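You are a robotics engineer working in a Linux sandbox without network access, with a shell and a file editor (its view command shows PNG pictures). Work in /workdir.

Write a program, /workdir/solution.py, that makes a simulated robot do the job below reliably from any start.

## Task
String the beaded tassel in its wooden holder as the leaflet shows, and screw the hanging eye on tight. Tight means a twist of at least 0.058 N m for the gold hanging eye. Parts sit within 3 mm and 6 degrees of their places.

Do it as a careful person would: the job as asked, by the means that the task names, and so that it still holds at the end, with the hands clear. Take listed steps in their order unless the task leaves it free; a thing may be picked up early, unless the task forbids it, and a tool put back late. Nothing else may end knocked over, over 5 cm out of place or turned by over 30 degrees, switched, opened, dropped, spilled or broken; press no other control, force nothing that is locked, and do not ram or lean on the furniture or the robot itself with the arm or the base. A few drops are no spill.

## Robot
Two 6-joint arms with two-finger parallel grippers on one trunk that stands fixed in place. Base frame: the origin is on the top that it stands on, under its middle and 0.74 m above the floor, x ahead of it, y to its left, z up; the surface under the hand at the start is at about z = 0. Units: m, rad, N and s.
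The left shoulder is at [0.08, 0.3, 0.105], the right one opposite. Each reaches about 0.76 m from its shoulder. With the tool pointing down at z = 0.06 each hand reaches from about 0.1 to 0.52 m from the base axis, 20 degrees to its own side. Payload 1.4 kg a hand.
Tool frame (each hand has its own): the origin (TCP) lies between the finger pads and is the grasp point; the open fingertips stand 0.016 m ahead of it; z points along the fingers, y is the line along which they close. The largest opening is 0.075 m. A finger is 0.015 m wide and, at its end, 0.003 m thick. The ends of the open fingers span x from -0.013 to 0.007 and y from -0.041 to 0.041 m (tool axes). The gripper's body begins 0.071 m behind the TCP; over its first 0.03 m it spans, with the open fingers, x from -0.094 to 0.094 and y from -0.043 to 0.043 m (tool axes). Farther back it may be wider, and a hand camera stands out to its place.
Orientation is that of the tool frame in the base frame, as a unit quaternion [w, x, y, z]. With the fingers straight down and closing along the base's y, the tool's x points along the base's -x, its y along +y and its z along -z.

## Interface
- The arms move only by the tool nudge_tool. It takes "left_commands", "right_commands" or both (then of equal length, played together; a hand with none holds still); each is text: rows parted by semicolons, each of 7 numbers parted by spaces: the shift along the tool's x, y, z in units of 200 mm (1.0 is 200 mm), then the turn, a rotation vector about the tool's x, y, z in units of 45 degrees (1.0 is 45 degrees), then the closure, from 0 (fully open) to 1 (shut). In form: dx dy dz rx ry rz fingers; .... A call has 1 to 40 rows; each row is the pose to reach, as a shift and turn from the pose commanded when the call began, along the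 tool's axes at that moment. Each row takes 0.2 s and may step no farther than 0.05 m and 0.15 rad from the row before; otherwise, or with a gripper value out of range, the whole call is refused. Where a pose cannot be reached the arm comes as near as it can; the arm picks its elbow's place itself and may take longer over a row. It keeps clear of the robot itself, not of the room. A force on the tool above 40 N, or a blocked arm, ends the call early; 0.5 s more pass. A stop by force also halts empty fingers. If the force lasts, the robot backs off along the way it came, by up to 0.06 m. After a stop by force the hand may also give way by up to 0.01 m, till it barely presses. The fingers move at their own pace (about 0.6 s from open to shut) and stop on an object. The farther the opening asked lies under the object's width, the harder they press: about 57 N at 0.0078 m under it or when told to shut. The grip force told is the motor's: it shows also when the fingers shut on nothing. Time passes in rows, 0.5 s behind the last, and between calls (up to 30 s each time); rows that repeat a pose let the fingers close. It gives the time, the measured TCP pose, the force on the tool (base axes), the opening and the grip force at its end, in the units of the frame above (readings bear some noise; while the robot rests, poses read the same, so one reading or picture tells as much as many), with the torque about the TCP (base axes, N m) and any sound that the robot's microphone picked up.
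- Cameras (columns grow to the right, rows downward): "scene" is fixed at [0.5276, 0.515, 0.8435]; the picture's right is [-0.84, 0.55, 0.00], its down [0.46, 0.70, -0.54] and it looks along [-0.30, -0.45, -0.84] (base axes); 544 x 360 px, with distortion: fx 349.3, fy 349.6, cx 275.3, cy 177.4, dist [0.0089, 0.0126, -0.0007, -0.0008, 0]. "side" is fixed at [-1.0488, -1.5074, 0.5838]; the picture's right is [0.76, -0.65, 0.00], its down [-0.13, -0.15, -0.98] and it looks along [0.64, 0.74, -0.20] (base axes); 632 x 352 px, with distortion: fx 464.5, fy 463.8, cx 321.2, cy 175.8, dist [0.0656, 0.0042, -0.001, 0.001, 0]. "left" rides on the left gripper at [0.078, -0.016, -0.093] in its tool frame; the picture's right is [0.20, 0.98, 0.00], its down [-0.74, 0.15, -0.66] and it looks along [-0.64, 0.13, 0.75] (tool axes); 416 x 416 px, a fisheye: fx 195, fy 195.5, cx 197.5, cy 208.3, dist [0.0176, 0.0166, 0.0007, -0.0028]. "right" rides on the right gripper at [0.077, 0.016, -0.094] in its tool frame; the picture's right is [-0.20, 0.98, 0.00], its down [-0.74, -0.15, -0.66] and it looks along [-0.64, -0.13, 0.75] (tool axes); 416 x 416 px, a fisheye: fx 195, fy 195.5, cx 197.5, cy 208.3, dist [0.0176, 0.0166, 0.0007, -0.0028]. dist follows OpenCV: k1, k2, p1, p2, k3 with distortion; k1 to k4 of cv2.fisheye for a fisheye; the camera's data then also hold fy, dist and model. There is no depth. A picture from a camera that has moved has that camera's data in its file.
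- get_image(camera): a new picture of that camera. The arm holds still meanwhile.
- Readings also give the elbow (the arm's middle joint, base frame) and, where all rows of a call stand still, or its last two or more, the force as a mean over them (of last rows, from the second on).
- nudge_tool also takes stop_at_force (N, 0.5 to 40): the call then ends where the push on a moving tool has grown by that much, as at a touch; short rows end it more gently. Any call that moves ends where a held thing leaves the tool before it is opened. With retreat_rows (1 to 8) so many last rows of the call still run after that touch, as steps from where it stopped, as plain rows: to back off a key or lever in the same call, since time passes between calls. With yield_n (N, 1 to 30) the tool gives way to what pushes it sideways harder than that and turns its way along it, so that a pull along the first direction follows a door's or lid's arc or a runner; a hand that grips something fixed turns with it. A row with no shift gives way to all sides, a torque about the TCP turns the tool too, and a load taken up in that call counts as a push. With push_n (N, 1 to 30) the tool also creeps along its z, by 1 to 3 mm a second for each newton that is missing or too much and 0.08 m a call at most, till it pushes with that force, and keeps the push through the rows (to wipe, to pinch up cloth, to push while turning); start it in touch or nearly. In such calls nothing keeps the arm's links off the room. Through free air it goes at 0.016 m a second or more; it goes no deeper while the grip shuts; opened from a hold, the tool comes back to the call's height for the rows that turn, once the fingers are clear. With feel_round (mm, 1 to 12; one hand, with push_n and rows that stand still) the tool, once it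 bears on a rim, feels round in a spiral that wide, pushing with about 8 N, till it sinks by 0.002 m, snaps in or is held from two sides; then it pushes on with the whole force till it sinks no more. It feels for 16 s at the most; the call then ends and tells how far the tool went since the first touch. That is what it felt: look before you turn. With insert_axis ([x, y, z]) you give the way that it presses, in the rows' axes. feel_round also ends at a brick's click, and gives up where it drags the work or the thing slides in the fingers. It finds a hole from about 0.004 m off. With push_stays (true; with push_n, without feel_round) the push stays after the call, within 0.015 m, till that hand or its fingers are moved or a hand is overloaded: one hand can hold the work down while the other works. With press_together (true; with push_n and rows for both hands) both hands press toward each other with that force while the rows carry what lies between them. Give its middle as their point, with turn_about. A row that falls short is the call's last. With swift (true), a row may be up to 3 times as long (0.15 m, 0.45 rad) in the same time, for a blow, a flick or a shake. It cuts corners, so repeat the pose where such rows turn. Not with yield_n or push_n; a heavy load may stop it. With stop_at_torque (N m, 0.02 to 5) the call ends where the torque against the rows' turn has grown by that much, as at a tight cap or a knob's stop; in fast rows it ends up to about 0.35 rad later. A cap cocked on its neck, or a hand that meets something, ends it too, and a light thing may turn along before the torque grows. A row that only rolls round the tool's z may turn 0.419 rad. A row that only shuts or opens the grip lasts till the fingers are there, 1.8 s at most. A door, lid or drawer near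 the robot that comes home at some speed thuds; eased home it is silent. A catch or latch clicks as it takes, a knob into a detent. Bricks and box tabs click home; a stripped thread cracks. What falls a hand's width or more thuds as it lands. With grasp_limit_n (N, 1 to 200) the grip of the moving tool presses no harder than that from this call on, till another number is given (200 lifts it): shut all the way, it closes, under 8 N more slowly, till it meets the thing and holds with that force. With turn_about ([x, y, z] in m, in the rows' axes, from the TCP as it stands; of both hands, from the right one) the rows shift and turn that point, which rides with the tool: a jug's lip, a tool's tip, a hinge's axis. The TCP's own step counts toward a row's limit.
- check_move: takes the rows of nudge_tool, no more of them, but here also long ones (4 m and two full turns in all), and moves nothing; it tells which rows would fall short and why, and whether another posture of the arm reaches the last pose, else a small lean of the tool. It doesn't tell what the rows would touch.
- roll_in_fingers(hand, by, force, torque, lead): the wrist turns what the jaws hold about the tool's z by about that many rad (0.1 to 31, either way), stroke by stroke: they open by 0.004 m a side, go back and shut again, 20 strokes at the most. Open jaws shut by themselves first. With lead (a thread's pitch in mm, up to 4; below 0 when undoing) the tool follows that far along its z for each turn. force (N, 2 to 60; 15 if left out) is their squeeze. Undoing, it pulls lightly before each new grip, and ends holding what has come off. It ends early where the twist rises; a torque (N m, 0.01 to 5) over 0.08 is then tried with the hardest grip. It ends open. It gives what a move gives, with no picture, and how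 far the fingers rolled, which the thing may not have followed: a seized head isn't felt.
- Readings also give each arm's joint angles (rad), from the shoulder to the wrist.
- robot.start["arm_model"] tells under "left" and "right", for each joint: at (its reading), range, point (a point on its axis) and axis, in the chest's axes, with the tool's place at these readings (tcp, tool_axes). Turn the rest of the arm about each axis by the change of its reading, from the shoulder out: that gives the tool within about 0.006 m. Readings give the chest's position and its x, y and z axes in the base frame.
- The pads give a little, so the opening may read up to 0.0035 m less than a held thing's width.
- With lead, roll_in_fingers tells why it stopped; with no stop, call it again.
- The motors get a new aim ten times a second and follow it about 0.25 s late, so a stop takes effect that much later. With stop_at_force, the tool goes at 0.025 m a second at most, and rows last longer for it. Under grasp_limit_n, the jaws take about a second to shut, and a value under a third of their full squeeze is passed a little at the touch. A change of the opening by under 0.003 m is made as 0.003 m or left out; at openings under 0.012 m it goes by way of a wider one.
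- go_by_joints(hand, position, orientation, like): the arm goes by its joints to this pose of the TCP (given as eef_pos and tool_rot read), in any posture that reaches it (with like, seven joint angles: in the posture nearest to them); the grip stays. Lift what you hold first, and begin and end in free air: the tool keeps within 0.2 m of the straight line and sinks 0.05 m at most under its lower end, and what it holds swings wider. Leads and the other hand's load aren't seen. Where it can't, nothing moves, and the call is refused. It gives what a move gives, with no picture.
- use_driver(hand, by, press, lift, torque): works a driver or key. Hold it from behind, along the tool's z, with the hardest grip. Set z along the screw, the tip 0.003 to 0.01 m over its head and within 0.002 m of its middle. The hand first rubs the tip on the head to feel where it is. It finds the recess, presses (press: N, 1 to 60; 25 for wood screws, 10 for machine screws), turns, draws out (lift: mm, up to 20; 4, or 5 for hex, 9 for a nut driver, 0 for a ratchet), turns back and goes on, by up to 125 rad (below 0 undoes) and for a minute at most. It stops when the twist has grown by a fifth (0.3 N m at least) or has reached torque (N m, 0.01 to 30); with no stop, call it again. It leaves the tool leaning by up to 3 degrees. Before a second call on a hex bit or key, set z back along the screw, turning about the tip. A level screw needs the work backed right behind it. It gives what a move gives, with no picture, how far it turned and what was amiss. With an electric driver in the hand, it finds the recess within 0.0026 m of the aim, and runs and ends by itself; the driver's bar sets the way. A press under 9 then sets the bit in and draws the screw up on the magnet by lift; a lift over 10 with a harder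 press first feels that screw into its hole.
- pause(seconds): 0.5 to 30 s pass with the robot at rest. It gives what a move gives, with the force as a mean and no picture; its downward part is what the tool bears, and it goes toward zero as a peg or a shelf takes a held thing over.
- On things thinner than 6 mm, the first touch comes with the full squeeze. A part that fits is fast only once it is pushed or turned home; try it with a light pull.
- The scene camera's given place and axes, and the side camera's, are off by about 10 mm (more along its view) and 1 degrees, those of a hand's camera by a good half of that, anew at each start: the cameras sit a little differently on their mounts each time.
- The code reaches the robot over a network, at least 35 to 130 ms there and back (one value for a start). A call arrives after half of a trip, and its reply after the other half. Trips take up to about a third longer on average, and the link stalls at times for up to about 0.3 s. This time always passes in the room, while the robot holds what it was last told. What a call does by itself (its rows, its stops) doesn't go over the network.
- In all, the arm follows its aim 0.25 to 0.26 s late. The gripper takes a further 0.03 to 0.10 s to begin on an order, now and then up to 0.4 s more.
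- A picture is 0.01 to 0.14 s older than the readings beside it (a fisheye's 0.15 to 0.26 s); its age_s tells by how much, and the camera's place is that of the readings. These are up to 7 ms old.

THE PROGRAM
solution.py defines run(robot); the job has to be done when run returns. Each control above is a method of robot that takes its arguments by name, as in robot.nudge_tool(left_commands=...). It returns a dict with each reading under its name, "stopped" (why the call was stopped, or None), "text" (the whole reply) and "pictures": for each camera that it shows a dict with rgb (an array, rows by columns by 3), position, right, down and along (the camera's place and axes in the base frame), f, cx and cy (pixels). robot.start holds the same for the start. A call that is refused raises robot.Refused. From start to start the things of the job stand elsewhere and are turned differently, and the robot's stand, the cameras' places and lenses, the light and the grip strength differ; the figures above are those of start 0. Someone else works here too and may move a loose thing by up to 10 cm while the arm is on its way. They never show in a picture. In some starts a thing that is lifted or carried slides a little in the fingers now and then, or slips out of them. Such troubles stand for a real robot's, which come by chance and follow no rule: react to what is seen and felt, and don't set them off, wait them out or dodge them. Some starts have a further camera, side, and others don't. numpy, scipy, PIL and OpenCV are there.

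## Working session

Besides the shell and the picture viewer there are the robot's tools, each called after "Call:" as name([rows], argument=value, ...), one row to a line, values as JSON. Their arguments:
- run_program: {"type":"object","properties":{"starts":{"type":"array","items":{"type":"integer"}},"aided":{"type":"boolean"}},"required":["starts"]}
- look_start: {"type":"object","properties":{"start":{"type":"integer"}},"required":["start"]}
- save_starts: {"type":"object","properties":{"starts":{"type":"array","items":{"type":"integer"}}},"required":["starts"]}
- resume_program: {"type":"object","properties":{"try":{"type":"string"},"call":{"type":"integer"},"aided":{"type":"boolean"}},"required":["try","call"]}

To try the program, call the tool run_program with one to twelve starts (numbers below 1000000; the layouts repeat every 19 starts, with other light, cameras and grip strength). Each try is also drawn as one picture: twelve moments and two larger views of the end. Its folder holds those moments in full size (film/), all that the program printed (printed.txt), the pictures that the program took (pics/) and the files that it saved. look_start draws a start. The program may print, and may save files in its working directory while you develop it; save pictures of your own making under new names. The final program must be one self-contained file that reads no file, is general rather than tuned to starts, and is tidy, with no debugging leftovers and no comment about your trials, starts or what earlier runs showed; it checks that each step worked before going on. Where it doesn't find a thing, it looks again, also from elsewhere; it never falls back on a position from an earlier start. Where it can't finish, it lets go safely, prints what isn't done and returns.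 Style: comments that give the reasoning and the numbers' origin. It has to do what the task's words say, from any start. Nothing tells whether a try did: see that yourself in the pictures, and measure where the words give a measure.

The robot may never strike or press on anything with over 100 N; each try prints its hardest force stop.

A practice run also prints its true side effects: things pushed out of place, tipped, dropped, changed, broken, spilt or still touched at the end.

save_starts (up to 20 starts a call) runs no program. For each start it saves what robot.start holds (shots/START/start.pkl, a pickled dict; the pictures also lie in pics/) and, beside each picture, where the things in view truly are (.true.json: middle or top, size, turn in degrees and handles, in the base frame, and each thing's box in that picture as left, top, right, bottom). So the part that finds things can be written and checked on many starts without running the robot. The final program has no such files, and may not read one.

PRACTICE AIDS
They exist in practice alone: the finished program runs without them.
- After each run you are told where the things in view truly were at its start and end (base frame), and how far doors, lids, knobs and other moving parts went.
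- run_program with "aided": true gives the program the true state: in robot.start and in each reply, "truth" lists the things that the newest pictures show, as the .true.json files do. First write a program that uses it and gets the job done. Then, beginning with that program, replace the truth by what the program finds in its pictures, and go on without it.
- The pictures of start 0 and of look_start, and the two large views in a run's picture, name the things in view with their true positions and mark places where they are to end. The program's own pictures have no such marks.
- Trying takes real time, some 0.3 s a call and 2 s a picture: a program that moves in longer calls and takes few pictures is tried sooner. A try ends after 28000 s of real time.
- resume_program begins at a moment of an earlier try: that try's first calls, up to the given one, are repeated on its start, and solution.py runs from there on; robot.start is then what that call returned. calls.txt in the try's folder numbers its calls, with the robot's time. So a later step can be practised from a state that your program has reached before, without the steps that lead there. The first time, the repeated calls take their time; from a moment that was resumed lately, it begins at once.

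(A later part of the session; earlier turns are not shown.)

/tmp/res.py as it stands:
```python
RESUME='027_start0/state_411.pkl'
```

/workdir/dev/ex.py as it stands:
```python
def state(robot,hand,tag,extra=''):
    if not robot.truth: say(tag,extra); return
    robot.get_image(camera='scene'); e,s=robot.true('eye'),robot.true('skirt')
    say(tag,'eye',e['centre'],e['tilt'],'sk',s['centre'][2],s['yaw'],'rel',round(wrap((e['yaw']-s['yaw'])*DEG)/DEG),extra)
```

Call:
resume_program(try="027_start0", call=411, aided=true)

```text
start 0: the program ran to its end; ended at 707 s after 130 calls; force stops 0; side effects: tassel skirt is still touched; tassel cap is still touched; picture: runs/028_start0/film.png
truly, at the start (base frame, m): red tassel skirt middle [0.459, 0.392, 0.099], turned 91.0 degrees; gold bell cap middle [0.211, -0.203, 0.008], turned -31.0 degrees; red cord mould middle [0.362, -0.237, 0.012], turned 18.0 degrees; gold spacer ring middle [0.289, -0.17, 0.005], turned 154.0 degrees; green bead middle [0.315, -0.117, 0.011], turned 65.0 degrees; gold spacer ring middle [0.381, 0.145, 0.005], turned -40.0 degrees; white bead middle [0.269, 0.218, 0.009], turned -179.0 degrees; black bead middle [0.388, 0.2, 0.008], turned 169.0 degrees; gold hanging eye middle [0.21, 0.034, 0.009], turned 117.0 degrees; beaded tassel leaflet middle [0.624, 0.159, 0.133], turned -92.0 degrees
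truly, at the end (base frame, m): red tassel skirt middle [0.316, 0.05, 0.107], turned 31.0 degrees; gold bell cap middle [0.316, 0.051, 0.094], turned 12.0 degrees; red cord mould middle [0.316, 0.05, 0.114], turned 71.0 degrees; gold spacer ring middle [0.316, 0.05, 0.13], turned -154.0 degrees; green bead middle [0.316, 0.05, 0.145], turned 97.0 degrees; gold spacer ring middle [0.316, 0.05, 0.16], turned -49.0 degrees; white bead middle [0.316, 0.05, 0.174], turned 177.0 degrees; black bead middle [0.315, 0.05, 0.19], turned 162.0 degrees; gold hanging eye middle [0.315, 0.05, 0.218], turned 170.0 degrees; beaded tassel leaflet middle [0.624, 0.159, 0.133], turned -92.0 degrees
```

```bash
cd /workdir; cut -c1-200 runs/028_start0/log.txt | tail -30
```

```text
   hold 0.85/1.00 [ -6.57  48.16 -16.04] [-1.6  0.3  0.3]
   hold 0.89/1.00 [-0.38  1.84 -0.21] [-2.1 -2.2  0.9]
   hold 0.93/1.00 [0.56 0.16 0.06] [-0.1 -0.5 -0.4]
   gap 31.0
0 0 seen back -0.7 side -1.9 up 0.3 [31.7 31.  30.7] [0.316, 0.052, 0.107] 1 [0.316, 0.052, 0.094]
0 2 seen back 2.2 side -1.4 up -1.3 [31.4 31.  30.6] [0.317, 0.051, 0.107] 0 [0.318, 0.052, 0.094]
0 4 seen back 3.6 side -1.7 up -0.8 [31.4 30.6 30.1] [0.317, 0.051, 0.107] 0 [0.317, 0.051, 0.094]
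0 6 seen back 6.1 side -1.7 up -1.1 [30.4 29.8 29.2] [0.316, 0.051, 0.107] 1 [0.316, 0.051, 0.094]
-3 0 seen back 0.0 side -0.8 up -3.6 [31.9 31.2 31. ] [0.316, 0.051, 0.107] 0 [0.317, 0.051, 0.094]
-3 2 seen back 2.8 side -0.8 up -3.4 [31.8 31.2 31. ] [0.318, 0.052, 0.107] 1 [0.317, 0.052, 0.094]
-3 4 seen back 3.2 side -2.0 up -3.5 [32.  31.3 31.1] [0.315, 0.05, 0.107] 0 [0.315, 0.05, 0.094]
-3 6 seen back 6.7 side -0.5 up -3.9 [32.2 31.7 31.4] [0.317, 0.051, 0.107] 0 [0.317, 0.052, 0.094]
4 0 seen back 0.3 side -0.0 up 3.3 [32.3 30.5 30.2] [0.315, 0.055, 0.108] 3 [0.315, 0.055, 0.095]
4 2 seen back 0.7 side -1.8 up 3.4 [32.2 29.9 29.6] [0.315, 0.053, 0.108] 2 [0.315, 0.054, 0.095]
4 4 seen back 3.6 side -0.4 up 4.1 [30.7 30.2 29.9] [0.317, 0.051, 0.107] 1 [0.317, 0.051, 0.094]
4 6 seen back 4.9 side -1.8 up 4.0 [29.  28.4 28.1] [0.316, 0.05, 0.107] 0 [0.316, 0.051, 0.094]
```

```bash
cd /workdir; ls dev; wc -l dev/p*.py; cat dev/dev.sh
```

```text
base0.py
cam.py
dbg.py
dev.sh
dv.py
e1.py
e2.py
e3.py
e4.py
e5.py
e6.py
e7.py
e8.py
e9.py
ed.py
ex.py
kin.py
mk.sh
obs_005_start10.pkl
obs_005_start29.pkl
obs_005_start48.pkl
p1_geom.py
p2_view.py
p3_things.py
p4_hand.py
p5_scene.py
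p6_plan.py
p7_job.py
shapefit.py
t_a.py
t_b.py
t_c.py
t_cal.py
t_col.py
t_d.py
t_e.py
t_f.py
t_fing.py
t_g.py
t_h.py
t_holder.py
t_i.py
t_j.py
t_k.py
t_k2.py
t_kin.py
t_kp.py
t_obs.py
t_pose.py
t_survey.py
vis0.py
  135 dev/p1_geom.py
  248 dev/p2_view.py
   62 dev/p3_things.py
  250 dev/p4_hand.py
  225 dev/p5_scene.py
  111 dev/p6_plan.py
  567 dev/p7_job.py
 1598 total
#!/bin/bash
# dev build; optional arg: state file (TRY/state_N.pkl)
cd /workdir/dev; echo "RESUME='$1'" > /tmp/res.py; ./mk.sh p[1-7]_*.py dbg.py ex.py /tmp/res.py ${2:-e8.py}
```

```bash
cd /workdir/dev; cat p1_geom.py p2_view.py
```

```text
import contextlib
import functools
import itertools
import math
from dataclasses import dataclass, field

import cv2
import numpy as np
from scipy.sparse.csgraph import dijkstra
from scipy.spatial import ConvexHull
from scipy.spatial.transform import Rotation

X, Y, UP = np.eye(3)
MM = 0.001
DEG = math.pi / 180


# ---------------------------------------------------------------- geometry

def unit(v):
    v = np.asarray(v, float)
    return v / np.maximum(np.linalg.norm(v, axis=-1, keepdims=True), 1e-12)


def length(v):
    return np.linalg.norm(v, axis=-1)


def turn(vector):
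    """Rotation matrices of rotation vectors."""
    vector = np.asarray(vector, float)
    return Rotation.from_rotvec(vector.reshape(-1, 3)).as_matrix().reshape(vector.shape + (3,))


def about(axis, angle):
    return turn(np.multiply.outer(angle, axis))


def turn_vector(matrix):
    return Rotation.from_matrix(matrix).as_rotvec()


def turn_onto(a, b):
    """The shortest rotation that takes direction a to direction b."""
    axis = np.cross(a, b)
    return turn(unit(axis) * math.atan2(length(axis), np.dot(a, b)))


def apply(matrix, vector):
    return np.einsum("...ij,...j->...i", matrix, vector)


def wrap(angle):
    return (angle + math.pi) % (2 * math.pi) - math.pi


def bearing(v):
    return np.arctan2(v[..., 1], v[..., 0])


def level(heading):
    return np.stack([np.cos(heading), np.sin(heading), np.zeros_like(heading)], -1)


def tool_axes(heading, lean):
    """Fingers down, then leaned to point toward the heading. The jaws close level and the camera is behind."""
    return about(UP, heading) @ about(-Y, lean) @ np.diag([-1.0, 1.0, -1.0])


class Kinematics:
    """One arm in closed form: a base turn, three pitch joints in one plane, a side swing and a roll."""
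    JOINTS = [0, 1, 3, 4, 5, 6]  # the third of the seven readings belongs to no joint

    def __init__(self, model, chest):
        at, point, axis = (np.array(model[key]) for key in ("at", "point", "axis"))
        point = point + chest
        wrist = point[6] + axis[6] * ((point[5] - point[6]) @ axis[6])
        self.tcp, self.axes = np.array(model["tcp"]) + chest, np.array(model["tool_axes"]).T
        self.range = np.array(model["range"])[self.JOINTS]
        self.side = np.sign(axis[0][2])
        self.base = np.array([*point[0][:2], point[1][2]])
        self.offset = length(point[1] - self.base)
        self.upper, self.fore = length(point[3] - point[1]), length(point[4] - point[3])
        self.crank = at[1] + at[3] - math.acos((point[4] - point[3])[2] / self.fore)
        self.link = length(wrist - point[4])
        self.hand = (self.tcp - wrist) @ self.axes

    def chain(self, q):
        """Shoulder, elbow, forearm's end, wrist and TCP, and the tool's axes."""
        yaw, pitch = self.side * q[..., 0], q[..., 1] + q[..., 2] + q[..., 3]
        out = level(yaw)
        points = [self.base + self.offset * out]
        for size, angle in ((self.upper, q[..., 1]), (self.fore, q[..., 1] + q[..., 2] - self.crank),
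                            (self.link, pitch)):
            points.append(points[-1] + size * (np.sin(angle)[..., None] * out + np.cos(angle)[..., None] * UP))
        axes = (about(UP, yaw) @ about(Y, pitch) @ about(X, self.side * (q[..., 4] - math.pi / 2))
                @ about(UP, self.side * q[..., 5]))
        return np.stack(points + [points[-1] + axes @ self.hand], -2), axes

    def forward(self, q):
        points, axes = self.chain(q)
        return points[..., -1, :], axes

    def inverse(self, tcp, axes):
        """Joint angles with the elbow up; the elbow's is NaN where the arm is too short."""
        wrist = tcp - axes @ self.hand - self.base
        yaw = bearing(wrist)
        local = about(-UP, yaw) @ axes
        x, z = local[..., 0], local[..., 2]
        pitch = np.arctan2(z[..., 0], z[..., 2]) % (2 * math.pi)
        out = length(wrist[..., :2]) - self.offset - self.link * np.sin(pitch)
        up = wrist[..., 2] - self.link * np.cos(pitch)
        cos = (out ** 2 + up ** 2 - self.upper ** 2 - self.fore ** 2) / (2 * self.upper * self.fore)
        bend = np.arccos(np.clip(cos, -1, 1))
        lift = np.arctan2(out, up) - np.arctan2(self.fore * np.sin(bend), self.upper + self.fore * np.cos(bend))
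        elbow = np.where(abs(cos) <= 1, bend + self.crank, np.nan)
        unrolled = np.stack([np.cos(pitch), 0 * pitch, -np.sin(pitch)], -1)
        roll = np.arctan2((np.cross(unrolled, x) * z).sum(-1), (unrolled * x).sum(-1))
        swing = math.pi / 2 - self.side * np.arcsin(np.clip(z[..., 1], -1, 1))
        return np.stack([self.side * yaw, lift, elbow, pitch - lift - elbow, swing, self.side * roll], -1)

    def slack(self, q):
        """The least room (rad) to a joint's limit, or to an elbow within 0.35 rad of straight."""
        room = np.minimum(q - self.range[:, 0], self.range[:, 1] - q).min(-1)
        return np.nan_to_num(np.minimum(room, q[..., 2] - self.crank - 0.35), nan=-1.0)

    def jacobian(self, q, point):
        """Shift and turn, per radian of each joint, of a point given in the tool's axes."""
        tcp, axes = self.forward(q[..., None, :] + 1e-5 * np.eye(7, 6))
        spot = tcp + axes @ point
        spin = (axes[..., :6, :, :] - axes[..., 6:, :, :]) @ np.swapaxes(axes[..., 6:, :, :], -1, -2)
        rows = np.concatenate([spot[..., :6, :] - spot[..., 6:, :], spin[..., [2, 0, 1], [1, 2, 0]]], -1)
        return np.swapaxes(rows, -1, -2) / 1e-5


# ---------------------------------------------------------------- pictures

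# Weights on red, green and blue, each taken relative to the table's. Those of the four hues add up to zero,
# so shadows, paper and the grey fingers vanish in them.
TINTS = {"gold": (0.5, 0.5, -1), "red": (1, -0.5, -0.5), "green": (-1, 1, 0), "wood": (1, 0, -1),
         "white": (1 / 3, 1 / 3, 1 / 3), "black": (-1 / 3, -1 / 3, -1 / 3)}
LENS_CIRCLE = 222  # px from the middle of a fisheye picture; it is black farther out


class Piece:
    """A convex piece of a thing: the hull of some points. An edge between two `cut` points is no real edge."""

    def __init__(self, points, tint=None, cut=None):
        self.points, self.tint = np.asarray(points, float), tint
        self.cut = np.zeros(len(self.points), bool) if cut is None else np.asarray(cut)

    def faces(self):
        return np.unique(ConvexHull(self.points).equations.round(6), axis=0)

    def raised(self, height):
        return Piece(self.points + height * UP, self.tint, self.cut)

    def bounds(self):
        """The faces, and planes that touch the edges and corners from 26 directions."""
        normals = unit([way for way in itertools.product((-1, 0, 1), repeat=3) if any(way)])
        return np.vstack([self.faces, np.column_stack([normals, -(normals @ self.points.T).max(1)])])

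    def distance(self, points):
        """The distance from the piece, or a little less; below zero inside."""
        return (points @ self.bounds[:, :3].T + self.bounds[:, 3]).max(-1)

    def blocks(self, eye, points, margin):
        """Whether the lines of sight to the points pass within the margin of the piece."""
        start = self.faces[:, :3] @ eye + self.faces[:, 3] - margin
        rate = (points - eye) @ self.faces[:, :3].T
        cross = -start / np.where(abs(rate) < 1e-12, 1e-12, rate)
        return np.where(rate < 0, cross, 0).max(-1) < np.minimum(np.where(rate < 0, 1, cross).min(-1), 1)


def revolve(profile, tint=None, count=48):
    """A turned piece from its (radius, height) pairs in mm."""
    ring = level(np.arange(count) * 2 * math.pi / count)
    return Piece(np.concatenate([(radius * ring + height * UP) * MM for radius, height in profile]), tint)


def block(*layers, tint=None):
    """A piece through rectangles (z, x from, x to, y from, y to) in mm."""
    return Piece([[x * MM, y * MM, z * MM] for z, *span in layers for x in span[:2] for y in span[2:]], tint)


@dataclass
class Pose:
    at: np.ndarray
    axes: np.ndarray = field(default_factory=lambda: np.eye(3))

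    def __call__(self, points):
        return np.asarray(points) @ self.axes.T + self.at

    def __matmul__(self, other):
        return Pose(self(other.at), self.axes @ other.axes)

    def local(self, points):
        return (points - self.at) @ self.axes

    def inverse(self):
        return Pose(-self.at @ self.axes, self.axes.T)

    def shifted(self, shift):
        return Pose(self.at + shift, self.axes)


@dataclass
class Fit:
    pose: Pose
    support: float  # the share of the visible outline that lies on an edge in the picture
    seen: float  # the share of the outline that is not hidden
    spread: np.ndarray  # covariance of the shift and the turn

    def spread_at(self, point):
        rates = np.hstack([np.eye(3), np.cross(np.eye(3), self.pose.axes @ point).T])
        return rates @ self.spread @ rates.T


class View:
    """A picture with its camera. Colours are relative to the table's, which cancels light and colour cast."""

    def __init__(self, picture):
        axes = np.array([picture["right"], picture["down"], picture["along"]]).T
        self.camera = Pose(np.array(picture["position"], float), Rotation.from_matrix(axes).as_matrix())
        self.focal = np.array([picture["f"], picture.get("fy", picture["f"])])
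        self.middle = np.array([picture["cx"], picture["cy"]])
        self.fisheye = picture.get("model") == "fisheye"
        self.terms = np.array(picture.get("dist", (0, 0)))[:4 if self.fisheye else 2]
        self.blockers = []  # (pose, pieces) of the hands
        rgb = picture["rgb"].astype(np.float32)
        self.size = np.array(rgb.shape[1::-1])
        self.image = rgb / self.table_colour(rgb)

    def table_colour(self, rgb):
        # The middle of the table is in front of the leaflet and short of the next bench at every stand.
        pixels = np.mgrid[0:self.size[0]:4, 0:self.size[1] // (2 if self.fisheye else 1):4].reshape(2, -1).T
        spots, colours = self.on_level(pixels, 0.0), rgb[pixels[:, 1], pixels[:, 0]]
        lit = self.inside(pixels) & (colours.min(1) > 45)
        table = lit & (abs(spots[:, 0] - 0.22) < 0.22) & (abs(spots[:, 1]) < 0.42)
        return np.median(colours[table if table.sum() > 100 else lit], axis=0)

    def stretch(self, radius):
        return 1 + sum(term * radius ** (2 * k + 2) for k, term in enumerate(self.terms))

    def project(self, points):
        local = self.camera.local(points)
        side = np.maximum(length(local[..., :2]), 1e-12)
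        angle = np.minimum(np.arctan2(side, local[..., 2]), 1.5)
        radius = angle if self.fisheye else np.tan(angle)
        return local[..., :2] * (radius * self.stretch(radius) / side)[..., None] * self.focal + self.middle

    def rays(self, pixels):
        flat = (pixels - self.middle) / self.focal
        radius = length(flat)
        for _ in range(5):
            radius = length(flat) / self.stretch(radius)
        angle = (radius if self.fisheye else np.arctan(radius))[..., None]
        return np.concatenate([unit(flat) * np.sin(angle), np.cos(angle)], -1) @ self.camera.axes.T

    def on_level(self, pixels, height):
        rays = self.rays(pixels)
        return self.camera.at + rays * ((height - self.camera.at[2]) / np.minimum(rays[..., 2:], -1e-3))

    def inside(self, pixels):
        framed = ((pixels > 2) & (pixels < self.size - 3)).all(-1)
        return framed & (length(pixels - self.middle) < LENS_CIRCLE) if self.fisheye else framed

    def visible(self, points, margin=1.0 * MM):
        clear = self.inside(self.project(points))
        for pose, pieces in self.blockers:
            for piece in pieces:
                clear &= ~piece.blocks(pose.local(self.camera.at), pose.local(points), margin)
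        return clear

    def sample(self, plane, pixels):
        grid = np.float32(pixels).reshape(len(pixels), -1, 2)
        values = cv2.remap(plane, grid, None, cv2.INTER_CUBIC, borderMode=cv2.BORDER_REPLICATE)
        return values.reshape(pixels.shape[:-1] + plane.shape[2:])

    def outline(self, shape, pose):
        """Points on a thing's outline (in its own frame), their outward normals in the picture and their tints."""
        sight = unit(pose(np.mean([piece.points.mean(0) for piece in shape], 0)) - self.camera.at)
        frame = turn_onto(UP, sight)

        def flatten(points):
            local = (pose(points) - self.camera.at) @ frame
            return local[:, :2] / np.maximum(local[:, 2:], 1e-3) * self.focal[0]

        flats = [flatten(piece.points) for piece in shape]
        hulls = [cv2.convexHull(np.float32(flat), returnPoints=False).ravel() for flat in flats]
        points, along, tints = [], [], []
        for piece, flat, hull in zip(shape, flats, hulls):
            ring = np.append(hull, hull[0])
            run = np.append(0, np.cumsum(length(np.diff(flat[ring], axis=0))))
            count = int(np.clip(run[-1] / 2, 24, 140))  # a point every second pixel
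            steps = (np.arange(count) + 0.5) * run[-1] / count
            k = np.searchsorted(run, steps) - 1
            edge = piece.points[ring[k + 1]] - piece.points[ring[k]]
            spots = piece.points[ring[k]] + edge * ((steps - run[k]) / (run[k + 1] - run[k]))[:, None]
            keep = ~(piece.cut[ring[k]] & piece.cut[ring[k + 1]]) & (piece.tint is not None)
            for other, other_flat, other_hull in zip(shape, flats, hulls):
                if other is not piece:
                    corners = other_flat[other_hull]
                    inward = unit(np.roll(corners, -1, 0) - corners)[:, ::-1] * (-1, 1)
                    keep &= ((flatten(spots)[:, None] - corners) * inward).sum(-1).min(1) < -1
            points.append(spots[keep])
            along.append(unit(edge[keep]))
            tints += [piece.tint] * keep.sum()
        points = np.concatenate(points)
        step = unit(self.project(pose(points + 1e-4 * np.concatenate(along))) - self.project(pose(points)))
        return points, step[:, ::-1] * (1, -1), np.array(tints)

    @staticmethod
    def fall(change, tints):
        """How much of each outline point's tint there is in a change of colour."""
        fall = (change * np.array([TINTS[tint] for tint in tints])).sum(-1)
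        # In shade, or before paper, a white bead is the darker one.
        return np.where(tints == "white", np.hypot(fall, 2 * change @ TINTS["wood"]), fall)

    def edges(self, pixels, normals, tints, reach):
        """How far along each normal the steepest fall of the tint lies (px), and whether it is a real edge."""
        steps = np.arange(-reach - 1, reach + 1.01, 0.5)
        lines = pixels + steps[:, None, None] * normals
        profile = sum(self.sample(self.image, lines + k * normals[:, ::-1] * (0.8, -0.8)) for k in (-1, 0, 1)) / 3
        fall = self.fall(profile[:-4] - profile[4:], tints)
        top = fall[1:-1].argmax(0) + 1
        before, peak, after = (fall[top + k, np.arange(len(top))] for k in (-1, 0, 1))
        real = (peak > before) & (peak > after) & (peak > 0.03)
        for tint in set(tints):
            real[tints == tint] &= peak[tints == tint] > 0.3 * np.percentile((peak * real)[tints == tint], 75)
        return steps[top + 2] + 0.25 * (before - after) / np.where(real, before - 2 * peak + after, -1), real

    def search(self, shape, guess, spread):
        """The shift across the line of sight, of up to 2.5 spreads, that puts most of the outline on edges."""
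        points, normals, tints = self.outline(shape, guess)
        clear = np.flatnonzero(self.visible(guess(points)))
        if len(clear) < 6:
            return np.zeros(3)
        clear = clear[::len(clear) // 150 + 1]
        spots, normals = guess(points[clear]), normals[clear]
        sight = spots.mean(0) - self.camera.at
        steps = np.arange(-2.5 * spread, 2.5 * spread, 1.5 * length(sight) / self.focal[0])
        shifts = np.stack(np.meshgrid(steps, steps, [0.0]), -1).reshape(-1, 3) @ turn_onto(UP, unit(sight)).T
        pixels = self.project(spots + shifts[:, None])
        change = self.sample(self.image, pixels - 1.5 * normals) - self.sample(self.image, pixels + 1.5 * normals)
        score = np.tanh(self.fall(change, tints[clear]) / 0.3).mean(1)
        return shifts[(score * (1 - 0.03 * (length(shifts) / spread) ** 2)).argmax()]

    def fit(self, shape, guess, shift, tilt, reaches=None):
        """Lay a thing's outline on the picture's edges. shift and tilt: how far the guess may be off, per axis.
        reaches: how far (px) each round looks for edges; without them a search comes first."""
        # A seventh unknown lets blur widen or narrow the whole outline by a fifth of a pixel or so.
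        prior = np.diag(np.concatenate([np.ones(3) * shift, np.ones(3) * tilt, [0.2]]) ** -2.0)
        total = np.zeros(7)
        if reaches is None:
            total[:3], reaches = self.search(shape, guess, np.max(shift)), (5, 4, 3, 2, 2)
        pose = guess.shifted(total[:3])
        for reach in reaches:
            points, normals, tints = self.outline(shape, pose)
            clear = self.visible(pose(points))
            if clear.sum() < 6:
                return Fit(guess, 0.0, 0.0, np.linalg.inv(prior)[:6, :6])
            spots, normals, tints = pose(points[clear]), normals[clear], tints[clear]
            pixels = self.project(spots)
            offset, firm = self.edges(pixels, normals, tints, reach)
            slide = np.stack([((self.project(spots + 1e-5 * e) - pixels) * normals).sum(1) / 1e-5
                              for e in np.eye(3)], -1)
            rates = np.column_stack([slide, np.cross(spots - pose.at, slide), np.ones(len(spots))])
            offset -= total[6]
            step = np.zeros(7)
            for scale in (reach, reach / 2, 0.8, 0.5, 0.5):
                # Neighbouring points share their noise, so each counts as good to half a pixel only.
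                weight = firm / (1 + ((offset - rates @ step) / scale) ** 2) / 0.5 ** 2
                knowledge = rates.T * weight @ rates + prior
                step = np.linalg.solve(knowledge, rates.T * weight @ offset - prior @ total)
            total += step
            pose = Pose(guess.at + total[:3], turn(total[3:6]) @ guess.axes)
        support = (firm * (abs(offset - rates @ step) < 0.8)).mean()
        return Fit(pose, support, clear.mean(), np.linalg.inv(knowledge)[:6, :6])
```

```bash
cd /workdir/dev; cat p3_things.py p4_hand.py
```

```text
# ---------------------------------------------------------------- the parts

@dataclass(eq=False)
class Kind:
    """A sort of part. Its z is the axis of the finished tassel, and its origin lies `height` above the table."""
    name: str
    tint: str
    radius: float
    height: float
    shape: list
    balls: list  # (x, y, z, radius) in mm: what the arms keep away from


def bead(name, tint, diameter, height, foot, top, belly=0.0, power=2.7):
    """A barrel whose ends have `foot` and `top` times its diameter, widest at `belly` (-1 to 1) of its height."""
    along = np.sin(np.linspace(-1, 1, 13) * math.pi / 2)
    taper = np.where(along < belly, (1 - foot) * abs((along - belly) / (1 + belly)) ** power,
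                     (1 - top) * abs((along - belly) / (1 - belly)) ** power)
    shape = [revolve(zip(diameter / 2 * (1 - taper), height / 2 * along), tint)]
    return Kind(name, tint, diameter / 2 * MM, height / 2 * MM, shape, [(0, 0, 0, diameter / 2)])


def hoop(radius, wire, height):
    """An upright ring in the x-z plane."""
    tube = revolve([(radius + wire * math.cos(a), wire * math.sin(a)) for a in np.arange(8) * math.pi / 4], count=32)
    return Piece(tube.points[:, [0, 2, 1]] + height * MM * UP, "gold")


CAP = bead("gold bell cap", "gold", 38.8, 16, 0.86, 0.79, belly=-0.4)
MOULD = bead("red cord mould", "red", 36.5, 24, 0.68, 0.68)
SPACER = bead("gold spacer ring", "gold", 23.3, 9, 0.88, 0.88, power=8)
GREEN = bead("green bead", "green", 28.2, 21, 0.71, 0.71)
WHITE = bead("white bead", "white", 23.2, 18, 0.75, 0.75)
BLACK = bead("black bead", "black", 19.4, 15, 0.77, 0.77)
BEADS = [CAP, MOULD, SPACER, GREEN, SPACER, WHITE, BLACK]  # the leaflet's steps 3 to 9

EYE = Kind("gold hanging eye", "gold", 9.3 * MM, 9.3 * MM,
           [revolve([(8.7, -6.2), (9.3, -5.6), (9.3, 4.7), (8.6, 6.2)], "gold"), hoop(8.4, 1.7, 14.2)],
           [(0, 0, 0, 11), (0, 0, 14, 10)])
SKIRT_TOP, ROD_TIP = 38 * MM, 158 * MM  # above the skirt's origin


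def rod(start):
    """The skirt's rod from this height up; what it comes out of hides its lower end."""
    piece = revolve([(2, start / MM), (2, 156), (1.4, 157.4), (0.3, 158)], "gold", count=16)
    piece.cut[:16] = True
    return piece


SKIRT = Kind("red tassel skirt", "red", 18 * MM, 40 * MM,
             [revolve([(16.6, -40), (17.6, -38), (17.5, -15), (16.6, 2), (14.8, 9), (12.2, 13)], "red"),
              revolve([(12.2, 13), (12.2, 24)]),
              revolve([(12.2, 24), (15, 28), (17.2, 33), (15.7, 38)], "red"), rod(SKIRT_TOP)],
             [(0, 0, z, 20) for z in (-25, 0, 25)] + [(0, 0, z, 5) for z in range(48, 160, 10)])
SEAT, RIM = 8 * MM, 40 * MM  # the floor and the rim of the holder's cup, above the table
HOLDER = Kind("wooden holder", "wood", 27 * MM, 15 * MM,
              [block((-15, -34.5, 34.5, -50, 50), (-7.5, -34.5, 34.5, -50, 50), tint="wood"),
               revolve([(27, -7.5), (27, 24), (26, 25)], "wood")],
              [(0, 0, 8, 32)] + [(x, y, -25, 22) for x in (-20, 20) for y in (-35, 0, 35)])
KINDS = [HOLDER, SKIRT, CAP, MOULD, SPACER, GREEN, WHITE, BLACK, EYE]


# ---------------------------------------------------------------- the hands

OPEN = 0.075
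# Per joint, in rad: how far the command has to lead to overcome friction, and the play in the gear.
FRICTION = np.array([8.5, 9.0, 21.0, 17.5, 17.0, 17.5]) * 1e-3
FRICTION_PER_LOAD = np.array([0, 1.5, 0, 0, 0, 0]) * 1e-3  # per N m: only the shoulder's load varies much
DROOP = np.array([0, -3.5, -3.5, 0, 0, 0]) * 1e-3
BACKLASH = np.array([0.11, 0.05, 0.0, 0.06, 0.13, 0.18]) * DEG
JERK = np.array([2, 3, 5, 3, 2.5, 3]) * 1e-3  # by how much a joint misses a small step
FEW_JOINTS = np.array([moved for moved in itertools.product((0, 1), repeat=6) if 0 < sum(moved) < 4])
LINK_MASS = np.array([1.24, 0.85, 0.46, 0.9])  # kg: upper arm, forearm, wrist link, gripper
# An arm's flaws: six joint offsets, the give of the three pitch joints per N m, the camera's shift and turn on
# the gripper, and the shift and tilt of the arm's foot on the table.
USUAL_FLAWS = np.concatenate([np.zeros(6), np.full(3, 0.14 * DEG), np.zeros(11)])
FLAW_SPREAD = np.concatenate([np.array([0.7, 1.2, 1.2, 2, 2, 2.5]) * DEG, np.full(3, 0.05 * DEG), np.full(3, 6 * MM),
                              np.full(3, 0.6 * DEG), np.full(3, 5 * MM), np.full(2, 1.2 * DEG)])


class Setback(Exception):
    """A step failed. It may work at another try."""


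class Dropped(Setback):
    """The load has left the fingers."""


def fingertips(gap):
    """The last 16 mm of the fingers: wedges, straight on the camera's side. Their outline calibrates the camera."""
    half, pieces = gap / 2 / MM, []
    for side in (1, -1):
        pieces.append(block((16, -4.8, 6, side * half, side * (half + 2.7)),
                            (0, -19.1, 6.3, side * half, side * (half + 5.4)), tint="black"))
        pieces[-1].cut[4:] = True
    return pieces


@functools.lru_cache(maxsize=None)
def gripper(gap_mm):
    """Fingers, rail and motor in the tool's axes."""
    pieces = fingertips(gap_mm * MM)
    for side in (1, -1):
        inner, ribs = side * gap_mm / 2, [side * (gap_mm / 2 + thick) for thick in (5.4, 6.5, 22, 23.5)]
        pieces.append(block((0, -19.1, 6.3, inner, ribs[0]), (-14, -31, 6.5, inner, ribs[1])))
        pieces.append(block((-14, -31, 6.5, inner, ribs[1]), (-47, -62, 7, inner, ribs[2]),
                            (-70, -94, 7.5, inner, ribs[3])))
    motor = revolve([(31, -170), (31, -90)], count=12).points - 44 * MM * X
    return pieces + [block((-63, -94, 8, -43, 43), (-90, -94, 8, -43, 43)), Piece(motor)]


class Hand:
    """An arm with its gripper and camera. `links` are the joints' true angles, `q` those that the motors read."""

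    def __init__(self, robot, name):
        self.robot, self.name = robot, name
        self.arm = Kinematics(robot.start["arm_model"][name], np.array(robot.start["chest position"]))
        self.flaws = USUAL_FLAWS.copy()
        self.play = np.zeros(6)
        self.extra_lead = np.zeros((3, 6))  # what friction lately took beyond the table, by way of motion
        self.q = self.other = self.mount = self.load = None
        self.read(robot.start)
        self.aim, self.closure = self.reading, 0.0

    def read(self, reply):
        w, *xyz = reply[self.name + "_tool_rot"]
        self.reading = Pose(np.array(reply[self.name + "_eef_pos"]), Rotation.from_quat([*xyz, w]).as_matrix())
        q = self.arm.inverse(self.reading.at, self.reading.axes)  # finer than the joint readings
        if self.q is not None:
            self.play = np.clip(self.play + q - self.q, -BACKLASH, BACKLASH)
        self.q, self.gap = q, reply[self.name + "_finger_gap"]
        self.force, self.torque = (np.array(reply[f"{self.name}_{key}"]) for key in ("force", "torque"))

    def weight(self, q):
        """Gravity's torque on each joint."""
        points = self.arm.chain(q)[0]
        out = (points * level(self.arm.side * q[..., :1])).sum(-1)
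        middles = (out[..., :-1] + out[..., 1:]) / 2
        torque = np.zeros(q.shape)
        for k in range(3):
            torque[..., k + 1] = 9.81 * ((middles[..., k:] - out[..., k:k + 1]) @ LINK_MASS[k:])
        return torque

    def bend(self, q, flaws):
        return flaws[:6] + self.weight(q) * np.concatenate([[0], flaws[6:9], [0, 0]])

    def camera(self, flaws):
        """The camera's pose in the tool's axes."""
        return Pose(self.mount.at + flaws[9:12], turn(flaws[12:15]) @ self.mount.axes)

    def foot(self, flaws):
        """The move that takes the arm from where it is said to stand to where it stands."""
        tilt = turn([*flaws[18:], 0])
        return Pose(self.arm.base + flaws[15:18] - tilt @ self.arm.base, tilt)

    def place(self, links, flaws=None):
        """The tool's true pose, or poses, at these angles."""
        return self.foot(self.flaws if flaws is None else flaws) @ Pose(*self.arm.forward(links))

    @property
    def links(self):
        return self.q - self.play + self.bend(self.q, self.flaws)

    @property
    def tool(self):
        return self.place(self.links)

    def balls(self, links):
        """The arm, the camera and its stalk, and what is held, as balls: their centres and their radii."""
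        (points, axes), foot = self.arm.chain(links), self.foot(self.flaws)
        riding = [(85, 17 * self.arm.side, -102, 17), (55, 12 * self.arm.side, -105, 9), (25, 0, -112, 9)]
        riding = np.array(riding, float) * MM
        if self.load:
            held = np.array(self.load.kind.balls) * MM
            riding = np.vstack([riding, np.column_stack([self.load.pose(held[:, :3]), held[:, 3]])])
        share = np.linspace(0, 1, 6)[1:, None]
        arm = [points[..., k:k + 1, :] * (1 - share) + points[..., k + 1:k + 2, :] * share for k in (1, 0)]
        centres = [points[..., -1:, :] + riding[:, :3] @ np.swapaxes(axes, -1, -2), points[..., 3:4, :]] + arm
        return foot(np.concatenate(centres, -2)), np.concatenate([riding[:, 3], np.full(11, 42 * MM)])

    def solve(self, pose):
        local = self.foot(self.flaws).inverse() @ pose
        return self.arm.inverse(local.at, local.axes)

    def slack(self, links):
        return self.arm.slack(links - self.flaws[:6])

    def lead(self, q, way):
        """How far beyond q the command has to lie for joints that move this way (-1, 0 or 1) to end at q."""
        friction = FRICTION + FRICTION_PER_LOAD * abs(self.weight(q))
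        return DROOP + way * friction + self.extra_lead[way, np.arange(6)]

    def rows(self, poses):
        steps = [self.aim.inverse() @ pose for pose in poses]
        numbers = [(*step.at / 0.2, *turn_vector(step.axes) / (45 * DEG), self.closure) for step in steps]
        return {self.name + "_commands": "; ".join(" ".join(f"{value:.6f}" for value in row) for row in numbers)}

    def send(self, poses, closure=None, **options):
        """Command the poses, with rows put in between where a step is too long."""
        self.closure = self.closure if closure is None else closure
        rows, last = [], self.aim
        for pose in poses:
            shift, spin = pose.at - last.at, turn_vector(pose.axes @ last.axes.T)
            count = int(max(length(shift) / 0.048, length(spin) / 0.145)) + 1
            rows += [Pose(last.at + shift * k / count, turn(spin * k / count) @ last.axes)
                     for k in range(1, count + 1)]
            last = pose
        for first in range(0, len(rows), 40):
            reply = self.robot.nudge_tool(**self.rows(rows[first:first + 40]), **options)
            self.aim = rows[first:first + 40][-1]
            self.read(reply)
            self.other.read(reply)
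            # Friction leaves the tool 15 mm from its command at most; beyond that the robot has cut the move short.
            stopped = reply["stopped"] or length(self.reading.at - self.aim.at) > 25 * MM and "it fell short"
            if stopped:
                self.rest()
            if self.load and self.gap < 0.5 * self.load.width:
                kind, self.load = self.load.kind, None
                raise Dropped(f"the {kind.name} slipped out of the {self.name} hand")
            if stopped:
                raise Setback(f"the {self.name} arm stopped: {stopped}")

    def rest(self):
        """Command the pose where the hand stands. After a stop this is how to know the command again."""
        *xyz, w = Rotation.from_matrix(self.reading.axes).as_quat()
        self.aim = self.reading
        with contextlib.suppress(self.robot.Refused):  # close to the other arm it declines even this
            self.read(self.robot.go_by_joints(hand=self.name, position=list(self.aim.at), orientation=[w, *xyz],
                                              like=list(np.insert(self.q, 2, 0.0))))

    def drive(self, path, closure=None, free=True):
        """Go through true joint angles, a row each. Each joint is led by its friction the way that it moves.
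        Where the hand moves `free` of any touch, what it misses its goal by tells more about that friction."""
        if np.isnan(path).any():
            raise Setback(f"the {self.name} arm is too short for that")
        last, q, way, poses = self.links, self.q, np.zeros(6, int), []
        for links in path:
            moves = abs(links - last) > 1e-3
            way = np.where(moves, np.sign(links - last), way).astype(int)
            last = np.where(moves, links, last)
            q = np.where(moves, last - self.bend(last - self.flaws[:6], self.flaws) + BACKLASH * way, q)
            poses.append(Pose(*self.arm.forward(q + self.lead(q, way))))
        self.send(poses + poses[-1:], closure)
        if free and abs(q - self.q).max() < 0.02:  # beyond that something was in the way
            self.extra_lead[way, np.arange(6)] += np.clip(q - self.q, -0.008, 0.008) * abs(way) * 0.8
            self.extra_lead = np.clip(self.extra_lead, -0.012, 0.012)

    def sweep(self, corners, closure=None):
        """Go briskly through the corners, straight in joint space, easing in and out."""
        path = []
        for start, goal in zip([self.links] + corners[:-1], corners):
            points = self.arm.chain(np.linspace(start, goal, 8))[0][:, -1]
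            count = int(max(length(np.diff(points, axis=0)).sum() / 0.028, length(goal - start) / 0.09)) + 2
            path += [start + (goal - start) * (1 - math.cos(math.pi * k / count)) / 2 for k in range(1, count + 1)]
        self.drive(path, closure)

    def move(self, goal, step=0.012, free=True):
        """Go straight to a pose. Returns by how much the hand is short of it."""
        start = self.tool
        shift, spin = goal.at - start.at, turn_vector(goal.axes @ start.axes.T)
        count = int(max(length(shift), length(spin) * 0.15) / step) + 1
        share = np.arange(1, count + 1)[:, None] / count
        self.drive(self.solve(Pose(start.at + share * shift, turn(share * spin) @ start.axes)), free=free)
        return goal.at - self.tool.at

    def shift(self, way, step=0.012, free=True):
        return self.move(self.tool.shifted(way), step, free)

    def back_off(self, distance, rise):
        """Draw the open fingers back from round the tassel."""
        self.shift(rise * UP - distance * unit(np.cross(self.tool.axes[:, 1], UP)))

    def home_in(self, point, target, within=0.4 * MM, height=0.15):
        """Bring a point of the tool to the target; `height` is how much z counts. Each joint that moves adds its
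        jerk, so as few as will do are moved."""
        weights = np.array([1, 1, height, 0.01, 0.01, 0.002])
        for _ in range(4):
            miss = np.append(target - self.tool(point), np.zeros(3)) * weights
            if length(miss) < within:
                break
            rates = weights[:, None] * self.arm.jacobian(self.links, point) * FEW_JOINTS[:, None]
            steps = np.linalg.pinv(rates) @ miss
            cost = 3 * length(apply(rates, steps) - miss) + length((rates * JERK).reshape(len(rates), -1))
            self.drive([self.links + steps[cost.argmin()]])

    def allowed(self, path):
        """Whether the robot would follow this path, which it does not where it comes too near to itself."""
        path = np.asarray(path)[np.unique(np.linspace(0, len(path) - 1, 24).astype(int))]
        poses = [Pose(*self.arm.forward(links - self.bend(links, self.flaws))) for links in path]
        try:
            reply = self.robot.check_move(**self.rows(poses))
        except self.robot.Refused:
            return False
        return self.name + " hand would fall short" not in reply

    def grip(self, gap, force=None):
        """Open the fingers to the gap, or shut them with the force."""
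        options = {} if force is None else {"grasp_limit_n": force}
        self.load = self.load if force else None
        self.send([self.aim] * 3, float(np.clip(1 - gap / OPEN, 0, 1)), **options)

    def look(self):
        """A picture, with the camera where the calibration puts it and the hands marked as hiding things."""
        view = View(self.robot.get_image(camera=self.name)["pictures"][self.name])
        if self.mount is None:
            self.mount = self.reading.inverse() @ view.camera
        view.hand, view.q, view.play = self, self.q, self.play
        view.camera = self.tool @ self.camera(self.flaws)
        view.blockers = [(hand.tool, gripper(round(hand.gap / MM))) for hand in (self, self.other)]
        return view
```

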